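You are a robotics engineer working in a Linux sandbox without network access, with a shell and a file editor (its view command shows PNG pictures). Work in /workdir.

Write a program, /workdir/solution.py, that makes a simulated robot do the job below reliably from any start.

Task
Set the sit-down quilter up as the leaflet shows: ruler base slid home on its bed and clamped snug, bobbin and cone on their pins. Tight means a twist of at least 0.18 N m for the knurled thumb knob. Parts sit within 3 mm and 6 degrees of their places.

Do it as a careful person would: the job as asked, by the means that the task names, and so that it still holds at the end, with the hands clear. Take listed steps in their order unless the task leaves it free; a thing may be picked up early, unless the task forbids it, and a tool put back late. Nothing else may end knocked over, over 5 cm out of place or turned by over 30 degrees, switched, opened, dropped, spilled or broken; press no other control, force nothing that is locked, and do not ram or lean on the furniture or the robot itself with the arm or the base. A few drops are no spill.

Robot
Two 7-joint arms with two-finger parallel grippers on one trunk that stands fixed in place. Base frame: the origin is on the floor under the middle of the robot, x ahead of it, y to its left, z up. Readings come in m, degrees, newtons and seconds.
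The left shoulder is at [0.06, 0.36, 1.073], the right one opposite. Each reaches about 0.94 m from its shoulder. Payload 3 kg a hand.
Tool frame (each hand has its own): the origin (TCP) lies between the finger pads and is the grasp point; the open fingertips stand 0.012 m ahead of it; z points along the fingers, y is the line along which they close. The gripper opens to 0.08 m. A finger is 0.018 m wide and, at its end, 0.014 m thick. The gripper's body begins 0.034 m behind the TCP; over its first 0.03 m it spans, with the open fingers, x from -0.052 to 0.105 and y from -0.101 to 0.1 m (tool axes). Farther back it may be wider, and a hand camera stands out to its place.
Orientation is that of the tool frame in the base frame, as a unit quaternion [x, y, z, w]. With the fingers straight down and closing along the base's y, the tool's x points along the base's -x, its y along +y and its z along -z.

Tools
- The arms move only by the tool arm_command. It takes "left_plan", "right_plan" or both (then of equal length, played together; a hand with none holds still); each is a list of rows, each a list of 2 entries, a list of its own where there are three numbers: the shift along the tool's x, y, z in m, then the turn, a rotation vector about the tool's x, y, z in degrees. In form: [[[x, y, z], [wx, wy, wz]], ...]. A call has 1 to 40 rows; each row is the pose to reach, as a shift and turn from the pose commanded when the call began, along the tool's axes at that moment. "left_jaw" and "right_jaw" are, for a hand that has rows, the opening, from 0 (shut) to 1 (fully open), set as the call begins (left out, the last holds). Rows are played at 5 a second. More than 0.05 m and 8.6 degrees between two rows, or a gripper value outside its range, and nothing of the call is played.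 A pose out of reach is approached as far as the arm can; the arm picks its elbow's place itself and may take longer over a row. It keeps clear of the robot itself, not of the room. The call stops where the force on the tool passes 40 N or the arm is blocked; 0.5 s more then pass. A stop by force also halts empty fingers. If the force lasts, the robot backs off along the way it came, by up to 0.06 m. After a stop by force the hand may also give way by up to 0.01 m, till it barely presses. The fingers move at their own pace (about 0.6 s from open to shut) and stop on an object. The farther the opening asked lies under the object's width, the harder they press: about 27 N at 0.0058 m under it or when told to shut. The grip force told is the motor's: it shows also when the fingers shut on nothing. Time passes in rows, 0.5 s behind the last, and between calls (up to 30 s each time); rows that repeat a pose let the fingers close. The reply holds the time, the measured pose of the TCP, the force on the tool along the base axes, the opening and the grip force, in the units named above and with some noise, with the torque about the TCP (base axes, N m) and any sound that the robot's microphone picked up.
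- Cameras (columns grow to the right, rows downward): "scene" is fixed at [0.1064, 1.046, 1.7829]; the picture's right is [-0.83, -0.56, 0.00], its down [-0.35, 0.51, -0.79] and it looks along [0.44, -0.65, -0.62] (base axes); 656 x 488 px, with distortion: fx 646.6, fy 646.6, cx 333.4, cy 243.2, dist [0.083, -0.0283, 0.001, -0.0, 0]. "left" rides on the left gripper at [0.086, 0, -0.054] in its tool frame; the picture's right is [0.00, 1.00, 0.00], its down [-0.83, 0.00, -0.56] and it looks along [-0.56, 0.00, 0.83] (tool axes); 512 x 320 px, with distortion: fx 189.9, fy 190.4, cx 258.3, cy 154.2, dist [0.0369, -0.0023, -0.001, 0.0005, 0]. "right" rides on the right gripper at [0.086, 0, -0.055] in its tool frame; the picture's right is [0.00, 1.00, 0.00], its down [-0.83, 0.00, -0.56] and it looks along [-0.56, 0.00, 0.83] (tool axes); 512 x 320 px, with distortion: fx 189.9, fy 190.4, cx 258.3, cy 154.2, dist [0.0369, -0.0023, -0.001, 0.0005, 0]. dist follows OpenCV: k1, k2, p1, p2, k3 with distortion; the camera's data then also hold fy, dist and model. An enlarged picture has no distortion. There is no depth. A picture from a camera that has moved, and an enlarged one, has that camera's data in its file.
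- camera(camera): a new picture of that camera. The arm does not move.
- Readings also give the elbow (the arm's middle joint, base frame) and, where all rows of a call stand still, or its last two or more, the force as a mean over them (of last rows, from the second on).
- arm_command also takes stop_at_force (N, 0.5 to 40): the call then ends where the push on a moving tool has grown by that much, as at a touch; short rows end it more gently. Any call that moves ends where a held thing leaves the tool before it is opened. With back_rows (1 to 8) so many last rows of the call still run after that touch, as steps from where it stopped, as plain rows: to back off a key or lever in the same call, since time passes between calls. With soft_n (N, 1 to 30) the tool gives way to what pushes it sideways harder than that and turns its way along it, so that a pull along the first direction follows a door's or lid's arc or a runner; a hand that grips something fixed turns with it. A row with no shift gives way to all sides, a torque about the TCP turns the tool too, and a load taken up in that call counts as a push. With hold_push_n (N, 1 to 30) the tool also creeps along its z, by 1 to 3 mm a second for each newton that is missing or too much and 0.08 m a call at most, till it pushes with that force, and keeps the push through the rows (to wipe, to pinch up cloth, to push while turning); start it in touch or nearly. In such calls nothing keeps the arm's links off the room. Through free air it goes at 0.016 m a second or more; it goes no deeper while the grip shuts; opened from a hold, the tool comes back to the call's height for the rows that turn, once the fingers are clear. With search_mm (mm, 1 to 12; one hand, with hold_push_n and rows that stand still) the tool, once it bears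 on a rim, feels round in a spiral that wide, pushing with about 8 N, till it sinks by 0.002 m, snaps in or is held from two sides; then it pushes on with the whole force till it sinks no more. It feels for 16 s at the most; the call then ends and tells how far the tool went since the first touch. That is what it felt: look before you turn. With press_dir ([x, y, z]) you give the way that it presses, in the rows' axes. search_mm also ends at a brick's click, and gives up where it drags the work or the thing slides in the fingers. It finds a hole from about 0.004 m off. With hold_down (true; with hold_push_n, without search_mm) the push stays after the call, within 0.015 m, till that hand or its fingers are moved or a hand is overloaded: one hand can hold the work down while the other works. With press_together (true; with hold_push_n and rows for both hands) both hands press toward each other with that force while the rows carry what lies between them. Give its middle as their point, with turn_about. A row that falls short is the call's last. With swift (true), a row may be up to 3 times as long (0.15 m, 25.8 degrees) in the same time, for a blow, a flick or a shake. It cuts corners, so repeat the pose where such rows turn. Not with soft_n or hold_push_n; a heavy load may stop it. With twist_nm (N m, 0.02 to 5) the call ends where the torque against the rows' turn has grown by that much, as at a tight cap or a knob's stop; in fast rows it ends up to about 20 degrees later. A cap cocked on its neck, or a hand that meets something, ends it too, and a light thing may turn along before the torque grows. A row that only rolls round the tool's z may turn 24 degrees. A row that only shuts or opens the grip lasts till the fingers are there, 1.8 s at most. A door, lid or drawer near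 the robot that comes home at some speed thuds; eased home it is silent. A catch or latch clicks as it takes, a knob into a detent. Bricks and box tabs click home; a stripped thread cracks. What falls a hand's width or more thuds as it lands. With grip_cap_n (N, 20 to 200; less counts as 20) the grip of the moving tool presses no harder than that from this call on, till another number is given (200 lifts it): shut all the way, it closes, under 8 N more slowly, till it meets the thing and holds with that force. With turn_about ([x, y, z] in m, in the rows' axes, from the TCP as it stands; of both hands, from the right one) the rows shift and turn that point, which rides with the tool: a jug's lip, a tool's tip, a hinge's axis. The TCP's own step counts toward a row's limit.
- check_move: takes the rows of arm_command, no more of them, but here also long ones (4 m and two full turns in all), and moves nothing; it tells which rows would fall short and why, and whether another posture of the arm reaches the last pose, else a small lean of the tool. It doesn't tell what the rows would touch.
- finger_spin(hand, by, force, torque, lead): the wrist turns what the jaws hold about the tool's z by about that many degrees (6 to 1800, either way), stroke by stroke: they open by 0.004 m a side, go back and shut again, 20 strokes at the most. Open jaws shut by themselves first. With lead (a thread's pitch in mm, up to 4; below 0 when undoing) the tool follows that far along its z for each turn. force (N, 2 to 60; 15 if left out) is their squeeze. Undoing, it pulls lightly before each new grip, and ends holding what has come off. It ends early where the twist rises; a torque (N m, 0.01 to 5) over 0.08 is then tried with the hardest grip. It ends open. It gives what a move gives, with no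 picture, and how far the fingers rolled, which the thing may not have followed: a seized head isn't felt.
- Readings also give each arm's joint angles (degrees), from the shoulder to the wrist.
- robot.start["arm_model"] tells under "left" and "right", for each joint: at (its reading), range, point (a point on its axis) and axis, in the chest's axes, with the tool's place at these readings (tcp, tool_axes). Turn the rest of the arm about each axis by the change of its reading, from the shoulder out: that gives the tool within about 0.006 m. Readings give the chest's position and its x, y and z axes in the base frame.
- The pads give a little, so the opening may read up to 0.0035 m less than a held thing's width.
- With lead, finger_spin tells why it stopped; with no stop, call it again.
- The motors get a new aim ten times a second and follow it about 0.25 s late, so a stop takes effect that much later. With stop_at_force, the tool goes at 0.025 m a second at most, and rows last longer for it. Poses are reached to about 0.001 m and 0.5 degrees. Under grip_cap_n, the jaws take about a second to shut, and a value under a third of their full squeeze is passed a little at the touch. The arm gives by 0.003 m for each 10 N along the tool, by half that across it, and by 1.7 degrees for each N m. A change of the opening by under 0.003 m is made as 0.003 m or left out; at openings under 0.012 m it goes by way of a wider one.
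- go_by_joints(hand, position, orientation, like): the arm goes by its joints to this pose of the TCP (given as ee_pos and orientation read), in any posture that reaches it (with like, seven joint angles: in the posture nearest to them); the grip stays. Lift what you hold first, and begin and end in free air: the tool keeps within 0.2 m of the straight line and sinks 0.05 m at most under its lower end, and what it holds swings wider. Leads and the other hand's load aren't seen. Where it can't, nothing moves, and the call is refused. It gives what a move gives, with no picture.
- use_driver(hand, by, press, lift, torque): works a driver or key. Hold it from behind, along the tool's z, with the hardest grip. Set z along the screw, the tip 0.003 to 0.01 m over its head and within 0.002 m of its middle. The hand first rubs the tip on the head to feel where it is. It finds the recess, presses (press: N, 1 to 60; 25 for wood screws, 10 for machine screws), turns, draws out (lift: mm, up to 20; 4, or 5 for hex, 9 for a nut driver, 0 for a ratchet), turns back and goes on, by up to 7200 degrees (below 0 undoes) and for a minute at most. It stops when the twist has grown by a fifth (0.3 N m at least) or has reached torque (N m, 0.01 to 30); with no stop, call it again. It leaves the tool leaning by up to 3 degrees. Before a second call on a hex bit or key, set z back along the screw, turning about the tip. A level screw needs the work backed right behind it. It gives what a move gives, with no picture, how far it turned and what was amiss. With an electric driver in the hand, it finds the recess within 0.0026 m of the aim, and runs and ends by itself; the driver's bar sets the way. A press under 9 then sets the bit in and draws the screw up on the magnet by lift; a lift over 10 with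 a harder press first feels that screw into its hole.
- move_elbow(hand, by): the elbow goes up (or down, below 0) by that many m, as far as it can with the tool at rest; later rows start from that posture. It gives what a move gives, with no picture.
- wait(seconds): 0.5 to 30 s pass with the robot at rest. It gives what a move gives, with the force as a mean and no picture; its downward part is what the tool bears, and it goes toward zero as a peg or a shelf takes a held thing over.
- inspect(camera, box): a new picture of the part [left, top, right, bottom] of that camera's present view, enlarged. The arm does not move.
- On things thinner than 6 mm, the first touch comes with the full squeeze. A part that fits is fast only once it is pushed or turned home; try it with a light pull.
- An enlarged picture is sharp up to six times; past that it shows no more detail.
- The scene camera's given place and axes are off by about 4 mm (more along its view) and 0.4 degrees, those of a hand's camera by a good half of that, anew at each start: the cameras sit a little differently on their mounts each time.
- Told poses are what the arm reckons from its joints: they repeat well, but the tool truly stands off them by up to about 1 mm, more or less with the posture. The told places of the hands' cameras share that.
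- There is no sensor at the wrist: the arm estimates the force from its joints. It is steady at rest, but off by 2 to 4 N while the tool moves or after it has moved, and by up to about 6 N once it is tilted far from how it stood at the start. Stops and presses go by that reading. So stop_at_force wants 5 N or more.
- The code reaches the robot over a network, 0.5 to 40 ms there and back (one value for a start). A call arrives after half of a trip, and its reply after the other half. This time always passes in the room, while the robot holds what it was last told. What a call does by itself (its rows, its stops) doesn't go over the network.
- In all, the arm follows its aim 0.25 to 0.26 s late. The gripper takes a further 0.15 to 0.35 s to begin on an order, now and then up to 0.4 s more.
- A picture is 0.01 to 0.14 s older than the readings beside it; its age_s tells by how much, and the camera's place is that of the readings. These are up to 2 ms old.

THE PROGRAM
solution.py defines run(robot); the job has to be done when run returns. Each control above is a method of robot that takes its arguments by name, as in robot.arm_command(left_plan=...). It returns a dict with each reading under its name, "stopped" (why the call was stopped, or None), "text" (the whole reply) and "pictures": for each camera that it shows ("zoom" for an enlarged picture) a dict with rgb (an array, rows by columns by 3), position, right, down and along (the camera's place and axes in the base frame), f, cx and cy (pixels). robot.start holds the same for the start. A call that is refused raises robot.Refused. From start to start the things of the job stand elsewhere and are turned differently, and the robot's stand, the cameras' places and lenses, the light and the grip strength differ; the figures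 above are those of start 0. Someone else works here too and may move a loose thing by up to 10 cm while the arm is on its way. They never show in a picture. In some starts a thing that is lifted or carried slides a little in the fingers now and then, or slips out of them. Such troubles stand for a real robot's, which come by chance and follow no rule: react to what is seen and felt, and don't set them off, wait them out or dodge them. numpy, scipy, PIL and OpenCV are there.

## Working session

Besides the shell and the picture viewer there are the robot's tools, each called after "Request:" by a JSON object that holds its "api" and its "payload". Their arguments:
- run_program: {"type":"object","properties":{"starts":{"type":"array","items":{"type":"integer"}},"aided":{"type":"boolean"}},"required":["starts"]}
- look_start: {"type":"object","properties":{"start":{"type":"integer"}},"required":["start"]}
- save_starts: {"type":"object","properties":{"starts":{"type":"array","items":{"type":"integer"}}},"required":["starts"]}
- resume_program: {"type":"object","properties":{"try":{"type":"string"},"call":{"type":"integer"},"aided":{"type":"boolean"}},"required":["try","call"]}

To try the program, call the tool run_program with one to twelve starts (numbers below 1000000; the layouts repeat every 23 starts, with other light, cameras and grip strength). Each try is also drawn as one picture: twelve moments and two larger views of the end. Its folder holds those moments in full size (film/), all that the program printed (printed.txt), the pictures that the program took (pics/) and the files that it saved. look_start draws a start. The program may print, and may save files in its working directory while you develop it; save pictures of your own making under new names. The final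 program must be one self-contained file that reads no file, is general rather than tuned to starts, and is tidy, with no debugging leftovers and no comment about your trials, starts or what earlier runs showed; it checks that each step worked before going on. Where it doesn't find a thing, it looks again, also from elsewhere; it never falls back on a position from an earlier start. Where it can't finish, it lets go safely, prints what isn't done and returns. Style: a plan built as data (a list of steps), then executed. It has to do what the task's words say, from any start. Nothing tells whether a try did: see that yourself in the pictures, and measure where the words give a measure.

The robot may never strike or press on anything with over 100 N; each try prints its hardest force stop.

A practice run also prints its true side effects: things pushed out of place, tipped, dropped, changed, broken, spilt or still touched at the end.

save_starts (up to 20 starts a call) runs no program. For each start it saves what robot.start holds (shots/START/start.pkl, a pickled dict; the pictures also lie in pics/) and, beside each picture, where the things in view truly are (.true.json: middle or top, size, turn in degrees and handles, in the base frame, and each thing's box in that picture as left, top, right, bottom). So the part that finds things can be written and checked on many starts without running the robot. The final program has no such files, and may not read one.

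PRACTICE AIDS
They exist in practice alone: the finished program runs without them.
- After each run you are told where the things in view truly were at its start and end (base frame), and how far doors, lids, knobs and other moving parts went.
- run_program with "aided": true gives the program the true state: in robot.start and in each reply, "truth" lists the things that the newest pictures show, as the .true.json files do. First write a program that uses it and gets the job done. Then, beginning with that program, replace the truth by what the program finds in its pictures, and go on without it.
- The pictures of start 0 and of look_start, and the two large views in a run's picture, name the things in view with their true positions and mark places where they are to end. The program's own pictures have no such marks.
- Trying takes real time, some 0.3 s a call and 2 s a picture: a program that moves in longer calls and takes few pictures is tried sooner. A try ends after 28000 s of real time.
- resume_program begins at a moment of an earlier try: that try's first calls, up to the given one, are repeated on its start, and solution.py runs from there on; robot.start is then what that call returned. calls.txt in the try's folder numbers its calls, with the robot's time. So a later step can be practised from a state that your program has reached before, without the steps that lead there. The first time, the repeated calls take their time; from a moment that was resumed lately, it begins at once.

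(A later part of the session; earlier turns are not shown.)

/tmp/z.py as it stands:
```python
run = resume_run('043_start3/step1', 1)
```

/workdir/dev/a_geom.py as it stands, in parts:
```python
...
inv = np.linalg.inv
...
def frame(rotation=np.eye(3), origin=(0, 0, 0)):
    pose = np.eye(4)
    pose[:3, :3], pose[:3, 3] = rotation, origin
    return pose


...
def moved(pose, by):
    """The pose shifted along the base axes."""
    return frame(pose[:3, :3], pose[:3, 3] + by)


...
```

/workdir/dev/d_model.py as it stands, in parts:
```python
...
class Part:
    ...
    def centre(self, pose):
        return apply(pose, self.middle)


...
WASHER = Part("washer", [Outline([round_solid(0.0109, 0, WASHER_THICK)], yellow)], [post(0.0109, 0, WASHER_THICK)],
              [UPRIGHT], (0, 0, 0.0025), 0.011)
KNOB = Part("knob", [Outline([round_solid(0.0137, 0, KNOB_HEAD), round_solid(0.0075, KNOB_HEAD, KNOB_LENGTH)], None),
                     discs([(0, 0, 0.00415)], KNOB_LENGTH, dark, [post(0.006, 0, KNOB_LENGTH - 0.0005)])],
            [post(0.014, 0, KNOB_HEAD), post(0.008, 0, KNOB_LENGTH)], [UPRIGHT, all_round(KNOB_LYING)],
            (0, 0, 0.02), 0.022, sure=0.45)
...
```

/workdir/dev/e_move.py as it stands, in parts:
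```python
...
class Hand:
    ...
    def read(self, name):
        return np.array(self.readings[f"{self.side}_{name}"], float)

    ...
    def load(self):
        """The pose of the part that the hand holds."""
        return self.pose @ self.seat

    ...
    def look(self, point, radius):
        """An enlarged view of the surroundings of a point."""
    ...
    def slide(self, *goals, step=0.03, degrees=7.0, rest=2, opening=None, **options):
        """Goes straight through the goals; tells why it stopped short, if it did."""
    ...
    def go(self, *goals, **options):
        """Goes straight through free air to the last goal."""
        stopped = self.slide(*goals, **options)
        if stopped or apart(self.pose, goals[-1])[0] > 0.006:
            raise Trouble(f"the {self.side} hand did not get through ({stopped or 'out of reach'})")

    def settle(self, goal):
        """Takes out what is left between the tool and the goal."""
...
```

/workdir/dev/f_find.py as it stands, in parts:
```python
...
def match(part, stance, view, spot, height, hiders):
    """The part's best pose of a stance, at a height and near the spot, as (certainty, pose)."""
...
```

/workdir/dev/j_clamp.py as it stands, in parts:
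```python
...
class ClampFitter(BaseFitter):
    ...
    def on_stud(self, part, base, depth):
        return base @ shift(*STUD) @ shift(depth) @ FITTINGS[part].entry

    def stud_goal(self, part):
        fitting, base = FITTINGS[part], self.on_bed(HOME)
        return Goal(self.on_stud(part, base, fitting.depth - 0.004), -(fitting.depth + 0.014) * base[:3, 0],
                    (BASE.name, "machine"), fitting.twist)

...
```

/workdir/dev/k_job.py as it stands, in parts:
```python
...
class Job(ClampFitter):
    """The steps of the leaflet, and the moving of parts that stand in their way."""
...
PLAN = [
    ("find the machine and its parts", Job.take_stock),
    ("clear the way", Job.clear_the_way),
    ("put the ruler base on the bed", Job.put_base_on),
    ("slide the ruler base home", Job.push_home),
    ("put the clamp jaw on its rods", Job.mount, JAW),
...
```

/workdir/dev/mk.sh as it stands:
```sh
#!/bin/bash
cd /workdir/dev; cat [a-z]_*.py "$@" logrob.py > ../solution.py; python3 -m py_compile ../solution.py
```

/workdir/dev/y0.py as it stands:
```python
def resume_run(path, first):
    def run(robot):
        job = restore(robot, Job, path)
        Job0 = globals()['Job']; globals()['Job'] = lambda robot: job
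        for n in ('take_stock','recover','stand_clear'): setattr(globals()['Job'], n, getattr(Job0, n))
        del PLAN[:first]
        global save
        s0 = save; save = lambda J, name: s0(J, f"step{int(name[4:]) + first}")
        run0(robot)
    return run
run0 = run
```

```bash
cd /workdir/dev; cat > t69.py <<'E'
import re,sys,glob
for d in sys.argv[2:]:
    try: T=open(d+'/trace.txt').read().split('\n')
    except Exception: continue
    on=False; out=''; last=99
    for l in T:
        if l.startswith('STEP'): on=sys.argv[1] in l and 'put' in l
        if not on: continue
        if l.startswith('plan'): out+='\n    '+l.split()[2][0]+l.split()[3]+' '
        m=re.match(r'  hold \D+ (\S+) \[.*?\] \[.*?\] (\S+) \[(.*?)\]',l)
        if m: out+=' h(%s)'%(','.join(m.group(3).split()) if float(m.group(2))>float(m.group(1))+.15 else '-')
        m=re.match(r'   feel (\S+) (\S+)',l)
        if m:
            out+=(' |' if float(m.group(1))<last else '')+' %.0f'%float(m.group(2)); last=float(m.group(1))
        if l.startswith('TROUBLE'): out+=' TROUBLE'
    if out: print(d.split('/')[-1],out[:420].replace('\n    ',' ',1))
E
python3 t69.py washer ../runs/04[4-7]* ../runs/052*; python3 t69.py knob ../runs/04[67]* ../runs/052*;  python3 t69.py jaw ../runs/047* ../runs/052*
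```

```text
046_start0  l0.72  h(-) h(-) h(-) | 1 -0 -0 -0 -1 -0 1 1
046_start10  l1.02  h(-0.8,-0.,-0.5) h(-) h(-) | 5 3 4 8 h(-0.2,0.,0.4) | 4 4 5 h(-) | 4 2 3 9 11 h(-0.5,0.,0.9) | 2 4 5 4 h(-) | -0 0 0 1 0 1 1 2
046_start2  l0.78  h(-) h(-) h(-) | 0 0 1 1 1 1 1 1
047_start0  l0.95  h(-0.8,0.,-0.2) h(-) | 1 -0 -0 0 0 -0 0 0
047_start3  l0.94  h(-) h(-) | 0 3 4 2 6 6 8 h(-) | 1 3 4 6 5 h(-) | 0 0 0 0 2 5 1 2
052_start1  l0.81  h(-0.2,0.,-0.5) h(-) | -1 0 -0 -0 0 1 1 2
052_start10  l1.13  h(0.1,-0.1,-0.4) h(-) | 1 2 4 4 4 h(-) | 1 4 4 2 2 3 3 2
052_start3  l0.89  h(-0.9,0.3,-0.2) h(0.4,-0.3,0.3) | 1 3 4 4 5 h(-0.4,0.3,0.4) | -1 5 4 5 TROUBLE
    l0.89  h(-0.8,0.2,-0.2) h(0.6,-0.3,-0.1) | 3 4 3 2 4 4 6 h(-) | 3 0 0 2 5 5 6 7 h(-) | 2 3 3 2 3 4 2 8 TROUBLE
    r1.35 
    r1.32 
    r1.34 
    r1.35  TROUBLE
    r1.36 
    r1.35 
    r1.34 
    r1.35  TROUBLE
052_start5  r0.92  h(-) h(0.5,-0.,-0.4) | 2 4 4 1 1 1 2 1
052_start6  l0.97  h(-) h(-0.5,0.1,0.1) | -0 -0 -0 -0 -1 -0 -0 0
052_start7  l0.72  h(-) h(0.3,0.1,0.8) | 2 4 4 4 h(-) | 2 5 3 3 6 11 19 TROUBLE
    l0.75  h(-) h(-) | -0 2 5 3 6 13 14 h(-) | -1 -1 -0 3 6 4 5 5 h(-) | 2 1 1 2 4 4 5 9 h(-) | -0 -0 -2 0 3 5 2 5 TROUBLE
    l1.9  h(-) h(-) | 3 2 1 2 2 1 2 1
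046_start0  l0.56  h(-) h(0.9,0.,-0.5) h(-) | 4 0 0 1 0 0 -0 1 0 1
046_start10  l0.71  h(0.1,0.1,1.1) TROUBLE
    l0.51 
    l0.62 
    l0.64 
    l0.73 
    l0.76 
    l1.36 
    l1.36  h(1.6,0.,1.7) h(-0.1,0.1,-1.4)
    l0.72  h(-0.2,-0.1,1.6) h(0.1,-0.1,-0.3) h(-) | 5 4 5 h(-) | 4 4 4 h(-) | 4 4 4 h(-) | 3 4 1 5 10 h(-) | 4 4 4 8 TROUBLE
    l0.86  h(0.1,-0.1,4.3) h(-) h(0.2,0.,-0.4) | 4 3 4 5 h(-) | 5 3 4 -1 1 2 2 2 2 2 TROUBLE
    l0.5 
    l0.62 
    l0.63 
    l0.73 
    l0.75 
    l
046_start2  r0.99  h(0.2,0.3,-0.6) h(-) h(-) | 4 1 1 1 1 0 1 0 0 2
047_start0  l0.62  h(-) h(0.3,0.,0.6) | 4 1 1 2 1 1 2 2 2 1
047_start3  r0.69  h(0.1,0.1,0.5) h(0.7,-0.2,0.2) | 3 4 -1 -1 -0 0 0 0 0 -2
052_start1  l0.8 
    l0.87  h(-) h(0.6,-0.2,1.4) | 4 2 1 1 2 -0 2 2 1 1
052_start10  l0.67  h(-) h(-) | 3 5 5 8 h(-0.9,-0.,3.8) | 3 4 -0 -1 -1 -0 -0 -1 -0 2
052_start5  l0.61  h(-0.6,-0.4,0.5) h(1.3,-0.1,-0.6) | 6 0 0 0 0 1 0 0 -1 -1
052_start6  r0.69  h(0.4,0.2,0.6) h(-) | 3 4 0 -0 0 -0 0 0 0 0
052_start7  l0.72  h(0.4,-0.2,0.5) h(0.8,-0.,3.3) | 5 2 1 1 -1 -0 2 3 3 2
047_start0  jleft  h(-) h(0.1,0.,1.7) | 1 1 1 1 1 -0 1 0 0 1 -0 0 -0 1 0 -0 0 1 1
047_start3  jleft  h(-) h(0.7,-0.,-0.) | -1 1 -0 -0 2 0 1 2 1 -0 1 2 0 1 1 -2 -0 -0 1
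052_start1  jright  h(-0.9,0.1,-0.2) h(0.7,0.,0.5) | -0 -1 -1 0 0 -0 0 0 1 0 -0 0 -0 0 -1 -1 -0 0 -0
052_start10  jleft  h(-) h(0.9,0.2,-0.8) | 2 1 2 2 2 2 2 2 2 1 1 0 0 1 2 2 2 2 2
052_start3  jleft  h(-) h(0.5,-0.1,0.6) | 1 -1 0 -1 2 1 0 2 0 -0 0 0 2 1 -0 0 0 -0 -1
052_start5  jright  h(-) h(1.3,-0.1,0.3) | 0 0 -0 -0 -1 -2 -2 -1 -1 -0 -2 -2 -0 -1 -2 -1 -2 -1 -1
052_start6  jright  h(0.4,-0.1,-0.6) h(-) | 1 -0 -0 -0 -0 -0 -0 0 1 1 0 0 -0 0 -0 -1 -1 -0 0
052_start7  jleft  h(-) h(-) | 2 0 -0 1 2 0 -0 1 2 1 1 0 2 2 -0 -1 0 1 1
```

```bash
cd /workdir/dev; cat > z6.py <<'E'
_push_on, _grasp = Job.push_on, Job.grasp
def grasp(self, hand, part, grip):
    if part in (WASHER, KNOB):
        goal = self.poses[part] @ grip.pose
        hand.slide(goal, step=0.008, stop_at_force=12)
        hand.look(part.centre(self.poses[part]), 1.3 * part.radius + 0.008)
        pickle.dump(dict(n=hand.robot.n, pose=self.poses[part], mount=hand.mount, bias=hand.bias, side=hand.side, grip=grip.pose), open(f'grasp_{part.name}.pkl', 'wb'))
    return _grasp(self, hand, part, grip)
def push_on(self, hand, pose, base):
    part, start = hand.part, hand.aim
    spin = frame((inv(self.stud_goal(part).pose) @ pose)[:3, :3])
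    def tool(depth, y, z):
        return self.on_stud(part, moved(base, (0, y / 1000, z / 1000)), depth / 1000) @ spin @ inv(hand.seat)
    rec = dict(n=hand.robot.n, seat=hand.seat, base=base, spin=spin, rows=[])
    def trial(y, z):
        hand.go(tool(-5, y, z), step=0.008); hand.settle(hand.aim)
        F = []; ds = (-3, -1, 0.5, 2, 3.5, 5, 6.5, 8); P = []
        for d in ds:
            hand.slide(tool(d, y, z), step=0.001, rest=3, stop_at_force=8)
            F.append(hand.read('mean force')); P.append((inv(self.on_stud(part, base, 0)) @ hand.load)[:3, 3])
            P[-1] = 1000 * (hand.load[:3, 3] - self.on_stud(part, base, 0)[:3, 3])
            if len(F) > 2 and F[0][0] / 2 + F[1][0] / 2 - F[-1][0] > 3.5: break
        F = np.array(F); F -= F[:2].mean(0)
        hand.look(part.centre(hand.load), 0.035)
        print('GRID', part.name, 'y%.1f z%.1f' % (y, z), 'at', np.round(np.mean(P[:3], 0)[1:], 1), 'depth', d, 'Fx', np.round(-F[2:, 0]).astype(int).tolist(), 'Fyz', np.round(F[-1, 1:], 1), 'end', np.round(P[-1], 1), hand.gap)
        rec['rows'].append((hand.robot.n, y, z, d, F, P))
        return d - 0.3 * max(0, -F[2:, 0].min())
    Zs = (0, -0.8, 0.8, -1.6, 1.6, -2.4, 2.4)
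    S = np.array([trial(0, z) for z in Zs]); w = np.exp(S - S.max()); z = float(w @ Zs / w.sum())
    Ys = (-0.7, 0.7, -1.4, 1.4)
    S = np.array([trial(y, z) for y in Ys] + [S.max()]); w = np.exp(S - S.max()); y = float(w @ (Ys + (0,)) / w.sum())
    print('BEST', part.name, round(y, 2), round(z, 2))
    hand.go(tool(-8, y, z), start, step=0.005)
    pickle.dump(rec, open(f'grid_{part.name}.pkl', 'wb'))
    if part is WASHER: _push_on(self, hand, pose, moved(base, (0, y / 1000, z / 1000 - 0.0004)))
Job.push_on, Job.grasp = push_on, grasp
PLAN[4:] = PLAN[5:7]
TRIES = 2
E
./mk.sh x0.py z6.py
```

```text
(no output)
```

Request:
{"api": "run_program", "payload": {"starts": [0,2,3,4,5,9,10,11], "aided": true}}

```text
start 0: the program ran to its end; ended at 633 s after 449 calls; force stops 0; side effects: rb knob is still touched; picture: runs/053_start0/film.png
truly, at the start (base frame, m): slotted ruler base middle [0.759, 0.491, 0.783], turned 82.0 degrees; clamp jaw middle [0.649, 0.255, 0.761], turned -62.0 degrees; thrust washer middle [0.68, 0.195, 0.758], turned -62.0 degrees; brass bobbin middle [0.618, 0.018, 0.745], turned -83.0 degrees; quilting thread cone middle [0.682, -0.239, 0.79], turned 164.0 degrees; knurled thumb knob middle [0.704, 0.149, 0.772], turned -62.0 degrees
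truly, at the end (base frame, m): slotted ruler base middle [0.843, 0.149, 0.842], turned -90.0 degrees; clamp jaw middle [0.649, 0.255, 0.761], turned -62.0 degrees; thrust washer middle [0.761, 0.119, 0.811], turned 90.0 degrees; brass bobbin middle [0.618, 0.018, 0.745], turned -83.0 degrees; quilting thread cone middle [0.682, -0.239, 0.79], turned 164.0 degrees; knurled thumb knob middle [0.707, 0.119, 0.811], turned -90.0 degrees; small ribbed board middle [0.675, 0.206, 0.75], turned -62.0 degrees; black plug middle [0.658, -0.542, 0.747], turned 90.0 degrees; leaflet middle [1.07, 0.375, 0.873], turned -82.0 degrees; black plug middle [0.658, -0.458, 0.747], turned 90.0 degrees
cpu 67 The quilter is set up.

start 2: the program ran to its end; ended at 761 s after 503 calls; force stops 0; side effects: rb knob is still touched; picture: runs/053_start2/film.png
truly, at the start (base frame, m): slotted ruler base middle [0.698, 0.376, 0.783], turned 108.0 degrees; clamp jaw middle [0.616, 0.066, 0.761], turned -92.0 degrees; thrust washer middle [0.613, -0.001, 0.758], turned -92.0 degrees; brass bobbin middle [0.722, 0.202, 0.745], turned 143.0 degrees; quilting thread cone middle [0.809, -0.448, 0.79], turned 24.0 degrees; knurled thumb knob middle [0.611, -0.052, 0.772], turned -92.0 degrees
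truly, at the end (base frame, m): slotted ruler base middle [0.793, 0.049, 0.842], turned -90.0 degrees; clamp jaw middle [0.618, 0.064, 0.761], turned 90.0 degrees; thrust washer middle [0.709, 0.019, 0.811], turned 90.0 degrees; brass bobbin middle [0.56, 0.129, 0.745], turned 143.0 degrees; quilting thread cone middle [0.809, -0.448, 0.79], turned 24.0 degrees; knurled thumb knob middle [0.657, 0.019, 0.812], turned -90.0 degrees; small ribbed board middle [0.614, 0.011, 0.75], turned -92.0 degrees; leaflet middle [1.012, 0.24, 0.873], turned -71.0 degrees
cpu 299 The quilter is set up.

start 3: the program ran to its end; ended at 765 s after 532 calls; force stops 0; side effects: rb knob is still touched; picture: runs/053_start3/film.png
truly, at the start (base frame, m): slotted ruler base middle [0.764, 0.395, 0.783], turned 86.0 degrees; clamp jaw middle [0.606, 0.16, 0.761], turned -72.0 degrees; thrust washer middle [0.626, 0.096, 0.758], turned -72.0 degrees; brass bobbin middle [0.854, 0.052, 0.745], turned 144.0 degrees; quilting thread cone middle [0.616, -0.08, 0.79], turned -76.0 degrees; knurled thumb knob middle [0.642, 0.046, 0.772], turned -72.0 degrees
truly, at the end (base frame, m): slotted ruler base middle [0.793, 0.05, 0.842], turned -90.0 degrees; clamp jaw middle [0.606, 0.16, 0.761], turned -72.0 degrees; thrust washer middle [0.71, 0.02, 0.811], turned 90.0 degrees; brass bobbin middle [0.857, 0.116, 0.745], turned 145.0 degrees; quilting thread cone middle [0.616, -0.382, 0.79], turned -76.0 degrees; knurled thumb knob middle [0.655, 0.019, 0.812], turned -91.0 degrees; small ribbed board middle [0.623, 0.107, 0.75], turned -72.0 degrees
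cpu 415 The quilter is set up.

start 4: the program ran to its end; ended at 822 s after 538 calls; force stops 0; side effects: rb knob is still touched; picture: runs/053_start4/film.png
truly, at the start (base frame, m): slotted ruler base middle [0.697, 0.375, 0.783], turned 75.0 degrees; clamp jaw middle [0.685, 0.118, 0.761], turned -96.0 degrees; thrust washer middle [0.678, 0.051, 0.758], turned -96.0 degrees; brass bobbin middle [0.734, 0.205, 0.745], turned -132.0 degrees; quilting thread cone middle [0.584, -0.389, 0.79], turned 124.0 degrees; knurled thumb knob middle [0.673, -0.001, 0.772], turned -96.0 degrees
truly, at the end (base frame, m): slotted ruler base middle [0.793, 0.05, 0.842], turned -90.0 degrees; clamp jaw middle [0.718, -0.382, 0.745], turned -50.0 degrees; thrust washer middle [0.71, 0.02, 0.811], turned -90.0 degrees; brass bobbin middle [0.56, -0.052, 0.745], turned -129.0 degrees; quilting thread cone middle [0.584, -0.389, 0.79], turned 124.0 degrees; knurled thumb knob middle [0.656, 0.019, 0.812], turned -90.0 degrees; small ribbed board middle [0.68, 0.063, 0.75], turned -96.0 degrees; black plug middle [0.608, -0.558, 0.747], turned 90.0 degrees; leaflet middle [1.006, 0.265, 0.873], turned -99.0 degrees; black plug middle [0.608, -0.642, 0.747], turned 90.0 degrees
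cpu 458 The quilter is set up.

start 5: the program ran to its end; ended at 416 s after 231 calls; force stops 0; side effects: none; picture: runs/053_start5/film.png
truly, at the start (base frame, m): slotted ruler base middle [0.701, 0.585, 0.783], turned 121.0 degrees; clamp jaw middle [0.624, 0.322, 0.761], turned -108.0 degrees; thrust washer middle [0.604, 0.258, 0.758], turned -108.0 degrees; brass bobbin middle [0.592, 0.121, 0.745], turned -121.0 degrees; quilting thread cone middle [0.837, -0.152, 0.79], turned 61.0 degrees; knurled thumb knob middle [0.588, 0.208, 0.772], turned -108.0 degrees
truly, at the end (base frame, m): slotted ruler base middle [0.781, 0.542, 0.792], turned 49.0 degrees; clamp jaw middle [0.576, -0.182, 0.745], turned -90.0 degrees; thrust washer middle [0.604, 0.258, 0.758], turned -107.0 degrees; brass bobbin middle [0.592, 0.119, 0.745], turned -121.0 degrees; quilting thread cone middle [0.837, -0.152, 0.79], turned 61.0 degrees; knurled thumb knob middle [0.582, 0.206, 0.762], turned -140.0 degrees; yellow plug middle [0.606, -0.508, 0.747], turned 90.0 degrees; black plug middle [0.608, -0.442, 0.747], turned 90.0 degrees
cpu 333 Stopped: the ruler base is not to be seen. Not done: put the ruler base on the bed; slide the ruler base home; put the washer on the stud; put the knob on the stud.

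start 9: the program ran to its end; ended at 727 s after 512 calls; force stops 0; side effects: rb knob is still touched; picture: runs/053_start9/film.png
truly, at the start (base frame, m): slotted ruler base middle [0.671, 0.244, 0.783], turned 89.0 degrees; clamp jaw middle [0.592, 0.061, 0.761], turned -90.0 degrees; thrust washer middle [0.592, -0.006, 0.758], turned -90.0 degrees; brass bobbin middle [0.683, -0.105, 0.745], turned 2.0 degrees; quilting thread cone middle [0.618, -0.141, 0.79], turned 21.0 degrees; knurled thumb knob middle [0.592, -0.058, 0.772], turned -90.0 degrees
truly, at the end (base frame, m): slotted ruler base middle [0.793, -0.051, 0.842], turned -90.0 degrees; clamp jaw middle [0.592, 0.06, 0.761], turned -91.0 degrees; thrust washer middle [0.711, -0.081, 0.811], turned 90.0 degrees; brass bobbin middle [0.639, -0.154, 0.745], turned 7.0 degrees; quilting thread cone middle [0.619, -0.484, 0.79], turned 23.0 degrees; knurled thumb knob middle [0.656, -0.081, 0.811], turned -90.0 degrees; small ribbed board middle [0.591, 0.005, 0.75], turned -91.0 degrees; leaflet middle [1.024, 0.137, 0.873], turned -98.0 degrees
cpu 85 The quilter is set up.

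start 10: the program ran to its end; ended at 311 s after 197 calls; force stops 0; side effects: none; picture: runs/053_start10/film.png
truly, at the start (base frame, m): slotted ruler base middle [0.675, 0.417, 0.783], turned 116.0 degrees; clamp jaw middle [0.668, 0.215, 0.761], turned -88.0 degrees; thrust washer middle [0.67, 0.148, 0.758], turned -88.0 degrees; brass bobbin middle [0.859, -0.22, 0.745], turned -133.0 degrees; quilting thread cone middle [0.688, -0.04, 0.79], turned 42.0 degrees; knurled thumb knob middle [0.672, 0.096, 0.772], turned -88.0 degrees
truly, at the end (base frame, m): slotted ruler base middle [0.617, 0.4, 0.783], turned 157.0 degrees; clamp jaw middle [0.56, 0.119, 0.745], turned -90.0 degrees; thrust washer middle [0.67, 0.148, 0.758], turned -88.0 degrees; brass bobbin middle [0.866, -0.274, 0.745], turned -145.0 degrees; quilting thread cone middle [0.679, -0.331, 0.79], turned 38.0 degrees; knurled thumb knob middle [0.562, 0.019, 0.754], turned -56.0 degrees; black plug middle [0.608, -0.508, 0.747], turned 90.0 degrees; black plug middle [0.608, -0.592, 0.747], turned 90.0 degrees; yellow plug middle [0.606, -0.658, 0.747], turned 90.0 degrees
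cpu 97 Stopped: the left arm was stopped on its way (stopped (left hand): the held thing left the tool; the commanded pose is now the measured one). Not done: put the ruler base on the bed; slide the ruler b

start 11: the program ran to its end; ended at 758 s after 421 calls; force stops 0; side effects: none; picture: runs/053_start11/film.png
truly, at the start (base frame, m): slotted ruler base middle [0.767, 0.369, 0.783], turned 110.0 degrees; clamp jaw middle [0.662, 0.089, 0.761], turned -88.0 degrees; thrust washer middle [0.665, 0.022, 0.758], turned -88.0 degrees; brass bobbin middle [0.879, 0.148, 0.745], turned -59.0 degrees; quilting thread cone middle [0.74, -0.37, 0.79], turned -1.0 degrees; knurled thumb knob middle [0.667, -0.03, 0.772], turned -88.0 degrees
truly, at the end (base frame, m): slotted ruler base middle [0.793, 0.049, 0.842], turned -90.0 degrees; clamp jaw middle [0.578, -0.424, 0.745], turned -91.0 degrees; thrust washer middle [0.728, 0.055, 0.742], turned 158.0 degrees; brass bobbin middle [0.561, 0.108, 0.745], turned -37.0 degrees; quilting thread cone middle [0.74, -0.37, 0.79], turned -1.0 degrees; knurled thumb knob middle [0.564, 0.007, 0.754], turned -125.0 degrees; black plug middle [0.608, -0.558, 0.747], turned 90.0 degrees; black plug middle [0.608, -0.642, 0.747], turned 90.0 degrees
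cpu 651 Stopped: no hand can bring the washer to its place. Not done: put the washer on the stud; put the knob on the stud.
```

```bash
cd /workdir/runs; for d in 053*; do echo "== $d"; grep "GRID washer\|BEST\|TROUBLE" $d/trace.txt | cut -c6-125 | sed 's/washer //;s/depth //;s/, /,/g;s/  */ /g' | head -14; done
```

```text
== 053_start0
y0.0 z0.0 at [-0. -0.] 8 Fx [0,1,1,1,0,1] Fyz [-0.2 -1. ] end [ 7.6 0.1 -0.3] 0.0202
y0.0 z-0.8 at [-0.1 -0.4] 8 Fx [0,0,1,0,0,0] Fyz [ 0.1 -1.4] end [ 8.3 -0.1 -0.3] 0.0202
y0.0 z0.8 at [-0.2 1. ] 3.5 Fx [0,3,4] Fyz [-0.5 -1.8] end [ 1.8 -0.2 0.6] 0.0202
y0.0 z-1.6 at [-0.4 -1.9] 8 Fx [0,1,1,1,1,1] Fyz [-0.6 0.5] end [ 8.1 -0.7 -1.5] 0.0202
y0.0 z1.6 at [-0. 1.5] 3.5 Fx [0,3,4] Fyz [-0.7 0.1] end [ 1.7 -0.3 0.4] 0.0202
y0.0 z-2.4 at [-0.3 -2.3] 8 Fx [0,1,1,1,2,1] Fyz [0.4 1.6] end [ 8.1 -0.8 -1.9] 0.0202
y0.0 z2.4 at [0.1 2.6] 2 Fx [1,5] Fyz [-0. -0.2] end [ 1.4 -0.1 2.1] 0.0202
y-0.7 z-1.2 at [-0.6 -1. ] 8 Fx [0,0,1,1,1,1] Fyz [ 0.2 -0.4] end [ 8.3 -0.9 -1. ] 0.0202
y0.7 z-1.2 at [ 0.8 -0.7] 8 Fx [0,0,0,0,-1,0] Fyz [-0.5 -0.9] end [ 8.2 0.4 -0.7] 0.0202
y-1.4 z-1.2 at [-1.7 -1.5] 2 Fx [1,5] Fyz [-0.3 -0.4] end [ 1. -1.7 -1.9] 0.0202
y1.4 z-1.2 at [ 1.5 -2. ] 8 Fx [0,0,0,1,0,1] Fyz [ 1. -0.6] end [ 8.2 1.5 -1.2] 0.0202
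0.4 -1.16
knob -0.27 2.02
== 053_start10
LE the left arm was stopped on its way (stopped (left hand): the held thing left the tool; the commanded pose is now the
LE the left arm was stopped on its way (stopped (left hand): the held thing left the tool; the commanded pose is now the
== 053_start11
LE the left arm was stopped on its way (stopped (left hand): the held thing left the tool; the commanded pose is now the
LE the left arm was stopped on its way (stopped (left hand): the held thing left the tool; the commanded pose is now the
y0.0 z0.0 at [-0. -0.] 8 Fx [1,0,1,1,1,0] Fyz [-0. -0.7] end [ 7.8 -0.5 0.1] 0.0203
y0.0 z-0.8 at [-0.1 -0.3] 8 Fx [0,0,0,0,0,1] Fyz [-0.3 -0.6] end [ 7.7 0. -0.1] 0.0203
y0.0 z0.8 at [-0.1 0.3] 8 Fx [1,1,2,1,1,1] Fyz [-0.7 -0.2] end [ 7.8 -0.2 -0.2] 0.0203
y0.0 z-1.6 at [-0.2 -2. ] 8 Fx [1,2,1,1,1,1] Fyz [0. 1.8] end [ 7.8 -0.5 -1.6] 0.0203
y0.0 z1.6 at [-0.2 1. ] 3.5 Fx [1,2,4] Fyz [ 0.1 -1.5] end [3.6 0. 1.4] 0.0203
y0.0 z-2.4 at [-0.3 -2.4] 8 Fx [0,1,1,1,1,1] Fyz [0.8 2.3] end [ 7.5 -0.4 -1.5] 0.0203
y0.0 z2.4 at [-0. 2.3] 3.5 Fx [0,3,4] Fyz [0.9 1. ] end [ 1. -0.8 1.5] 0.0203
y-0.7 z-0.8 at [-1. -1.] 8 Fx [0,0,0,0,1,0] Fyz [ 0.4 -1.6] end [ 7.4 -1.3 -0.8] 0.0203
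y0.7 z-0.8 at [ 0.4 -1.2] 8 Fx [1,1,1,1,1,1] Fyz [ 0.1 -0.4] end [ 7.1 0.7 -1. ] 0.0203
y-1.4 z-0.8 at [-1.5 -1.3] 8 Fx [1,3,3,2,1,1] Fyz [0.8 0.5] end [ 7. -2. -0.7] 0.0203
LE the left hand did not get through (stopped in row 4 (left hand): the held thing left the tool; the commanded pose is 
LE no hand can bring the to its place
== 053_start2
y0.0 z0.0 at [-0.1 -0.3] 8 Fx [0,-1,-1,-1,-1,-1] Fyz [-0.1 -0.8] end [ 7.3 -0.4 -0.4] 0.0203
y0.0 z-0.8 at [-0.4 -1.2] 8 Fx [0,0,0,0,0,0] Fyz [-0.2 0.1] end [ 7.2 -0.1 -1.2] 0.0202
y0.0 z0.8 at [-0.3 0.3] 8 Fx [0,2,0,0,0,0] Fyz [-0.7 -1.3] end [ 8. -0.3 0.3] 0.0202
y0.0 z-1.6 at [-0.1 -2.1] 8 Fx [0,0,0,0,-1,0] Fyz [-0.7 0.7] end [ 7.2 -0.1 -1.8] 0.0202
y0.0 z1.6 at [-0. 1.5] 3.5 Fx [0,3,4] Fyz [ 0.4 -0.3] end [ 1.6 -0.1 0.7] 0.0203
y0.0 z-2.4 at [ 0.2 -2.5] 8 Fx [0,1,1,1,1,1] Fyz [0.7 3.6] end [ 7.2 -0.2 -2.2] 0.0202
y0.0 z2.4 at [0.1 2.5] 2 Fx [1,4] Fyz [ 0.2 -0.7] end [0.9 0. 2.5] 0.0203
y-0.7 z-0.9 at [-0.3 -0.8] 8 Fx [0,0,0,0,0,0] Fyz [ 0.3 -0.2] end [ 7.5 -0.3 -0.7] 0.0202
y0.7 z-0.9 at [ 1. -0.8] 8 Fx [0,0,0,0,0,0] Fyz [-0.7 -0.5] end [ 8.1 1.3 -1. ] 0.0202
y-1.4 z-0.9 at [-1.1 -0.9] 8 Fx [0,1,1,1,1,1] Fyz [0.5 0.5] end [ 7.6 -0.8 -0.9] 0.0202
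y1.4 z-0.9 at [ 1.1 -0.9] 8 Fx [0,0,-1,-1,0,0] Fyz [ 1.1 -0.4] end [ 7.3 1.4 -1. ] 0.0202
0.07 -0.88
knob -0.0 -1.89
== 053_start3
y0.0 z0.0 at [0.3 0. ] 8 Fx [0,-2,-1,1,0,-2] Fyz [-1.8 1.1] end [ 8. -0.3 -0.2] 0.0203
y0.0 z-0.8 at [-0.3 -0.4] 8 Fx [2,2,2,1,1,0] Fyz [-1.6 0.1] end [ 7.6 0. -0.3] 0.0203
y0.0 z0.8 at [-0.2 1. ] 5 Fx [-1,1,3,4] Fyz [-0.3 -0.2] end [3.6 0. 0.7] 0.0203
y0.0 z-1.6 at [-0.2 -1.7] 8 Fx [-1,0,0,0,1,0] Fyz [ 2.4 -1.4] end [ 8. -0.1 -1.2] 0.0203
y0.0 z1.6 at [0.1 1.6] 3.5 Fx [0,3,5] Fyz [-0.5 -1.3] end [ 2.4 -0.2 0.9] 0.0203
y0.0 z-2.4 at [-0.2 -2.2] 8 Fx [0,1,3,2,1,1] Fyz [0.5 3.9] end [ 7.7 -0.1 -1.3] 0.0203
y0.0 z2.4 at [0.6 2.7] 2 Fx [1,4] Fyz [1.1 0.2] end [1.5 0.2 2.6] 0.0203
y-0.7 z-1.0 at [-0.4 -0.8] 8 Fx [0,3,2,2,2,2] Fyz [ 2.2 -0.2] end [ 8.5 -0.2 -1. ] 0.0203
y0.7 z-1.0 at [ 0.5 -1.4] 8 Fx [2,0,0,0,0,0] Fyz [0.9 0.7] end [ 7.6 0.4 -1. ] 0.0203
y-1.4 z-1.0 at [-1.9 -1.3] 2 Fx [2,5] Fyz [-0.3 -0.3] end [ 0.8 -1.9 -1.2] 0.0203
y1.4 z-1.0 at [ 1.5 -0.8] 8 Fx [0,0,1,1,1,1] Fyz [-0.8 -1.3] end [ 8. 1.3 -0.9] 0.0203
0.42 -1.02
knob -0.7 1.28
== 053_start4
y0.0 z0.0 at [0.1 0.3] 3.5 Fx [0,2,4] Fyz [-0.7 -0.1] end [ 1.9 -0.4 -0.1] 0.0201
y0.0 z-0.8 at [ 0. -0.8] 8 Fx [0,0,0,0,0,0] Fyz [-0.1 0.1] end [ 8.3 -0.2 -0.8] 0.0201
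y0.0 z0.8 at [-0. 0.6] 3.5 Fx [1,3,5] Fyz [ 0.1 -1. ] end [ 1.6 -0.1 -0.1] 0.0201
y0.0 z-1.6 at [-0.7 -1.3] 8 Fx [1,1,1,1,1,0] Fyz [ 0.6 -0.2] end [ 8.4 -0.9 -1.1] 0.0201
y0.0 z1.6 at [0.1 1.5] 3.5 Fx [0,3,4] Fyz [ 0.2 -0.8] end [ 1.5 -1. 1.4] 0.0201
y0.0 z-2.4 at [-0.2 -2.3] 8 Fx [1,1,1,1,1,1] Fyz [0. 0.2] end [ 7.9 -0.5 -1.8] 0.0201
y0.0 z2.4 at [-0.2 2.4] 2 Fx [1,4] Fyz [ 0.6 -0.1] end [ 1.1 -0.4 2.3] 0.0201
y-0.7 z-1.5 at [-0.8 -1.4] 8 Fx [0,1,1,1,1,1] Fyz [-0.6 -0.1] end [ 7.4 -0.7 -1.2] 0.0201
y0.7 z-1.5 at [ 0.7 -1.8] 8 Fx [1,0,0,1,1,1] Fyz [-0.4 -0.3] end [ 7.8 0.3 -1. ] 0.0201
y-1.4 z-1.5 at [-1.2 -1.7] 8 Fx [0,1,1,0,0,0] Fyz [0.8 0.2] end [ 7.9 -1.2 -1.7] 0.0201
y1.4 z-1.5 at [ 2. -1.4] 8 Fx [0,1,1,1,1,0] Fyz [ 0.3 -0. ] end [ 7.8 1.6 -1.5] 0.0201
-0.05 -1.51
knob 0.55 2.12
== 053_start5
LE the left arm was stopped on its way (stopped (left hand): the held thing left the tool; the commanded pose is now the
LE the left arm was stopped on its way (stopped (left hand): the held thing left the tool; the commanded pose is now the
LE the ruler base is not to be seen
== 053_start9
y0.0 z0.0 at [-0.1 0.3] 8 Fx [0,0,-1,0,-1,0] Fyz [ 0. -0.2] end [ 7.5 -0.1 0.3] 0.0207
y0.0 z-0.8 at [ 0.1 -0.5] 8 Fx [1,1,2,2,1,1] Fyz [1.3 2.3] end [ 7.8 0.3 -0.5] 0.0207
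y0.0 z0.8 at [-0.1 0.9] 8 Fx [0,2,2,2,1,2] Fyz [-0.6 0.9] end [ 8.5 -0.2 0.7] 0.0207
y0.0 z-1.6 at [-0. -1.3] 8 Fx [0,0,-1,0,0,1] Fyz [-2. 4.2] end [ 7.8 0. -0.9] 0.0207
y0.0 z1.6 at [0.3 1.5] 3.5 Fx [1,3,4] Fyz [-0.1 -0.2] end [1.4 0.5 1.2] 0.0207
y0.0 z-2.4 at [ 0.4 -2.1] 2 Fx [1,4] Fyz [-0.5 -1.4] end [ 0.2 0.5 -2.3] 0.0207
y0.0 z2.4 at [-0.5 2.4] 5 Fx [0,3,3,4] Fyz [ 0.4 -0.7] end [2.8 0.3 1.6] 0.0207
y-0.7 z-0.4 at [-0.5 -1. ] 8 Fx [1,1,1,1,1,1] Fyz [0.6 0.9] end [ 8.3 -0.5 -0.6] 0.0207
y0.7 z-0.4 at [ 0.9 -0.8] 8 Fx [1,2,2,-2,-1,0] Fyz [-0.1 0.5] end [ 8.2 0.9 -0.7] 0.0207
y-1.4 z-0.4 at [-1.6 -0.6] 8 Fx [0,0,0,0,1,1] Fyz [-0.3 -0.9] end [ 8.1 -1.5 0. ] 0.0207
y1.4 z-0.4 at [ 1.5 -0.4] 3.5 Fx [1,3,4] Fyz [-0.9 0.1] end [ 1.6 1.8 -0.7] 0.0207
-0.44 -0.43
knob -0.23 -0.18
```

```bash
cd /workdir/dev; ls; wc -l [a-k]_*.py; cat mk.sh; cat rs.sh; ls ../runs | tail -20
```

```text
a_geom.py
b_kin.py
bak1
bak2
bak3
c_vis.py
d_model.py
devlib.py
e1.py
e10.py
e11.py
e12.py
e13.py
e14.py
e15.py
e16.py
e17.py
e18.py
e19.py
e2.py
e20.py
e21.py
e3.py
e30.py
e4.py
e5.py
e6.py
e7.py
e8.py
e9.py
e_move.py
f_find.py
g.py
g_bench.py
h_handle.py
i_base.py
j_clamp.py
k_job.py
last.sh
lib0.py
logrob.py
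mk.sh
mont.py
o1.txt
o2.txt
old
pic.py
ptf.sh
rs.sh
sim.py
sub.py
survey.pkl
t1.py
t10.py
t11.py
t12.py
t13.py
t14.py
t15.py
t16.py
t2.py
t20.py
t21.py
t22.py
t23.py
t24.py
t25.py
t26.py
t27.py
t28.py
t29.py
t3.py
t30.py
t31.py
t32.py
t33.py
t34.py
t35.py
t36.py
t37.py
t4.py
t40.py
t41.py
t42.py
t43.py
t44.py
t45.py
t5.py
t50.py
t51.py
t52.py
t53.py
t54.py
t55.py
t6.py
t60.py
t61.py
t62.py
t63.py
t64.py
t65.py
t66.py
t67.py
t68.py
t69.py
t7.py
t8.py
t9.py
tf.py
tr.sh
x0.py
y0.py
z1.py
z2.py
z3.py
z5.py
z6.py
   105 a_geom.py
   125 b_kin.py
   330 c_vis.py
   145 d_model.py
   442 e_move.py
    49 f_find.py
   159 g_bench.py
   332 h_handle.py
   143 i_base.py
   205 j_clamp.py
   170 k_job.py
  2205 total
#!/bin/bash
cd /workdir/dev; cat [a-z]_*.py "$@" logrob.py > ../solution.py; python3 -m py_compile ../solution.py
#!/bin/bash
# rs.sh NNN_startX step [extra files] : build a program that resumes from that step
cd /workdir/dev; echo "run = resume_run('$1/step$2', $2)" > /tmp/z.py; ./mk.sh x0.py y0.py "${@:3}" /tmp/z.py; grep "SAVED step$2" ../runs/$1/trace.txt; head -1 ../runs/$1/calls.txt
047_start10
047_start3
048_start0
049_start0
050_start0
051_start0
052_start1
052_start10
052_start3
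052_start5
052_start6
052_start7
053_start0
053_start10
053_start11
053_start2
053_start3
053_start4
053_start5
053_start9
```

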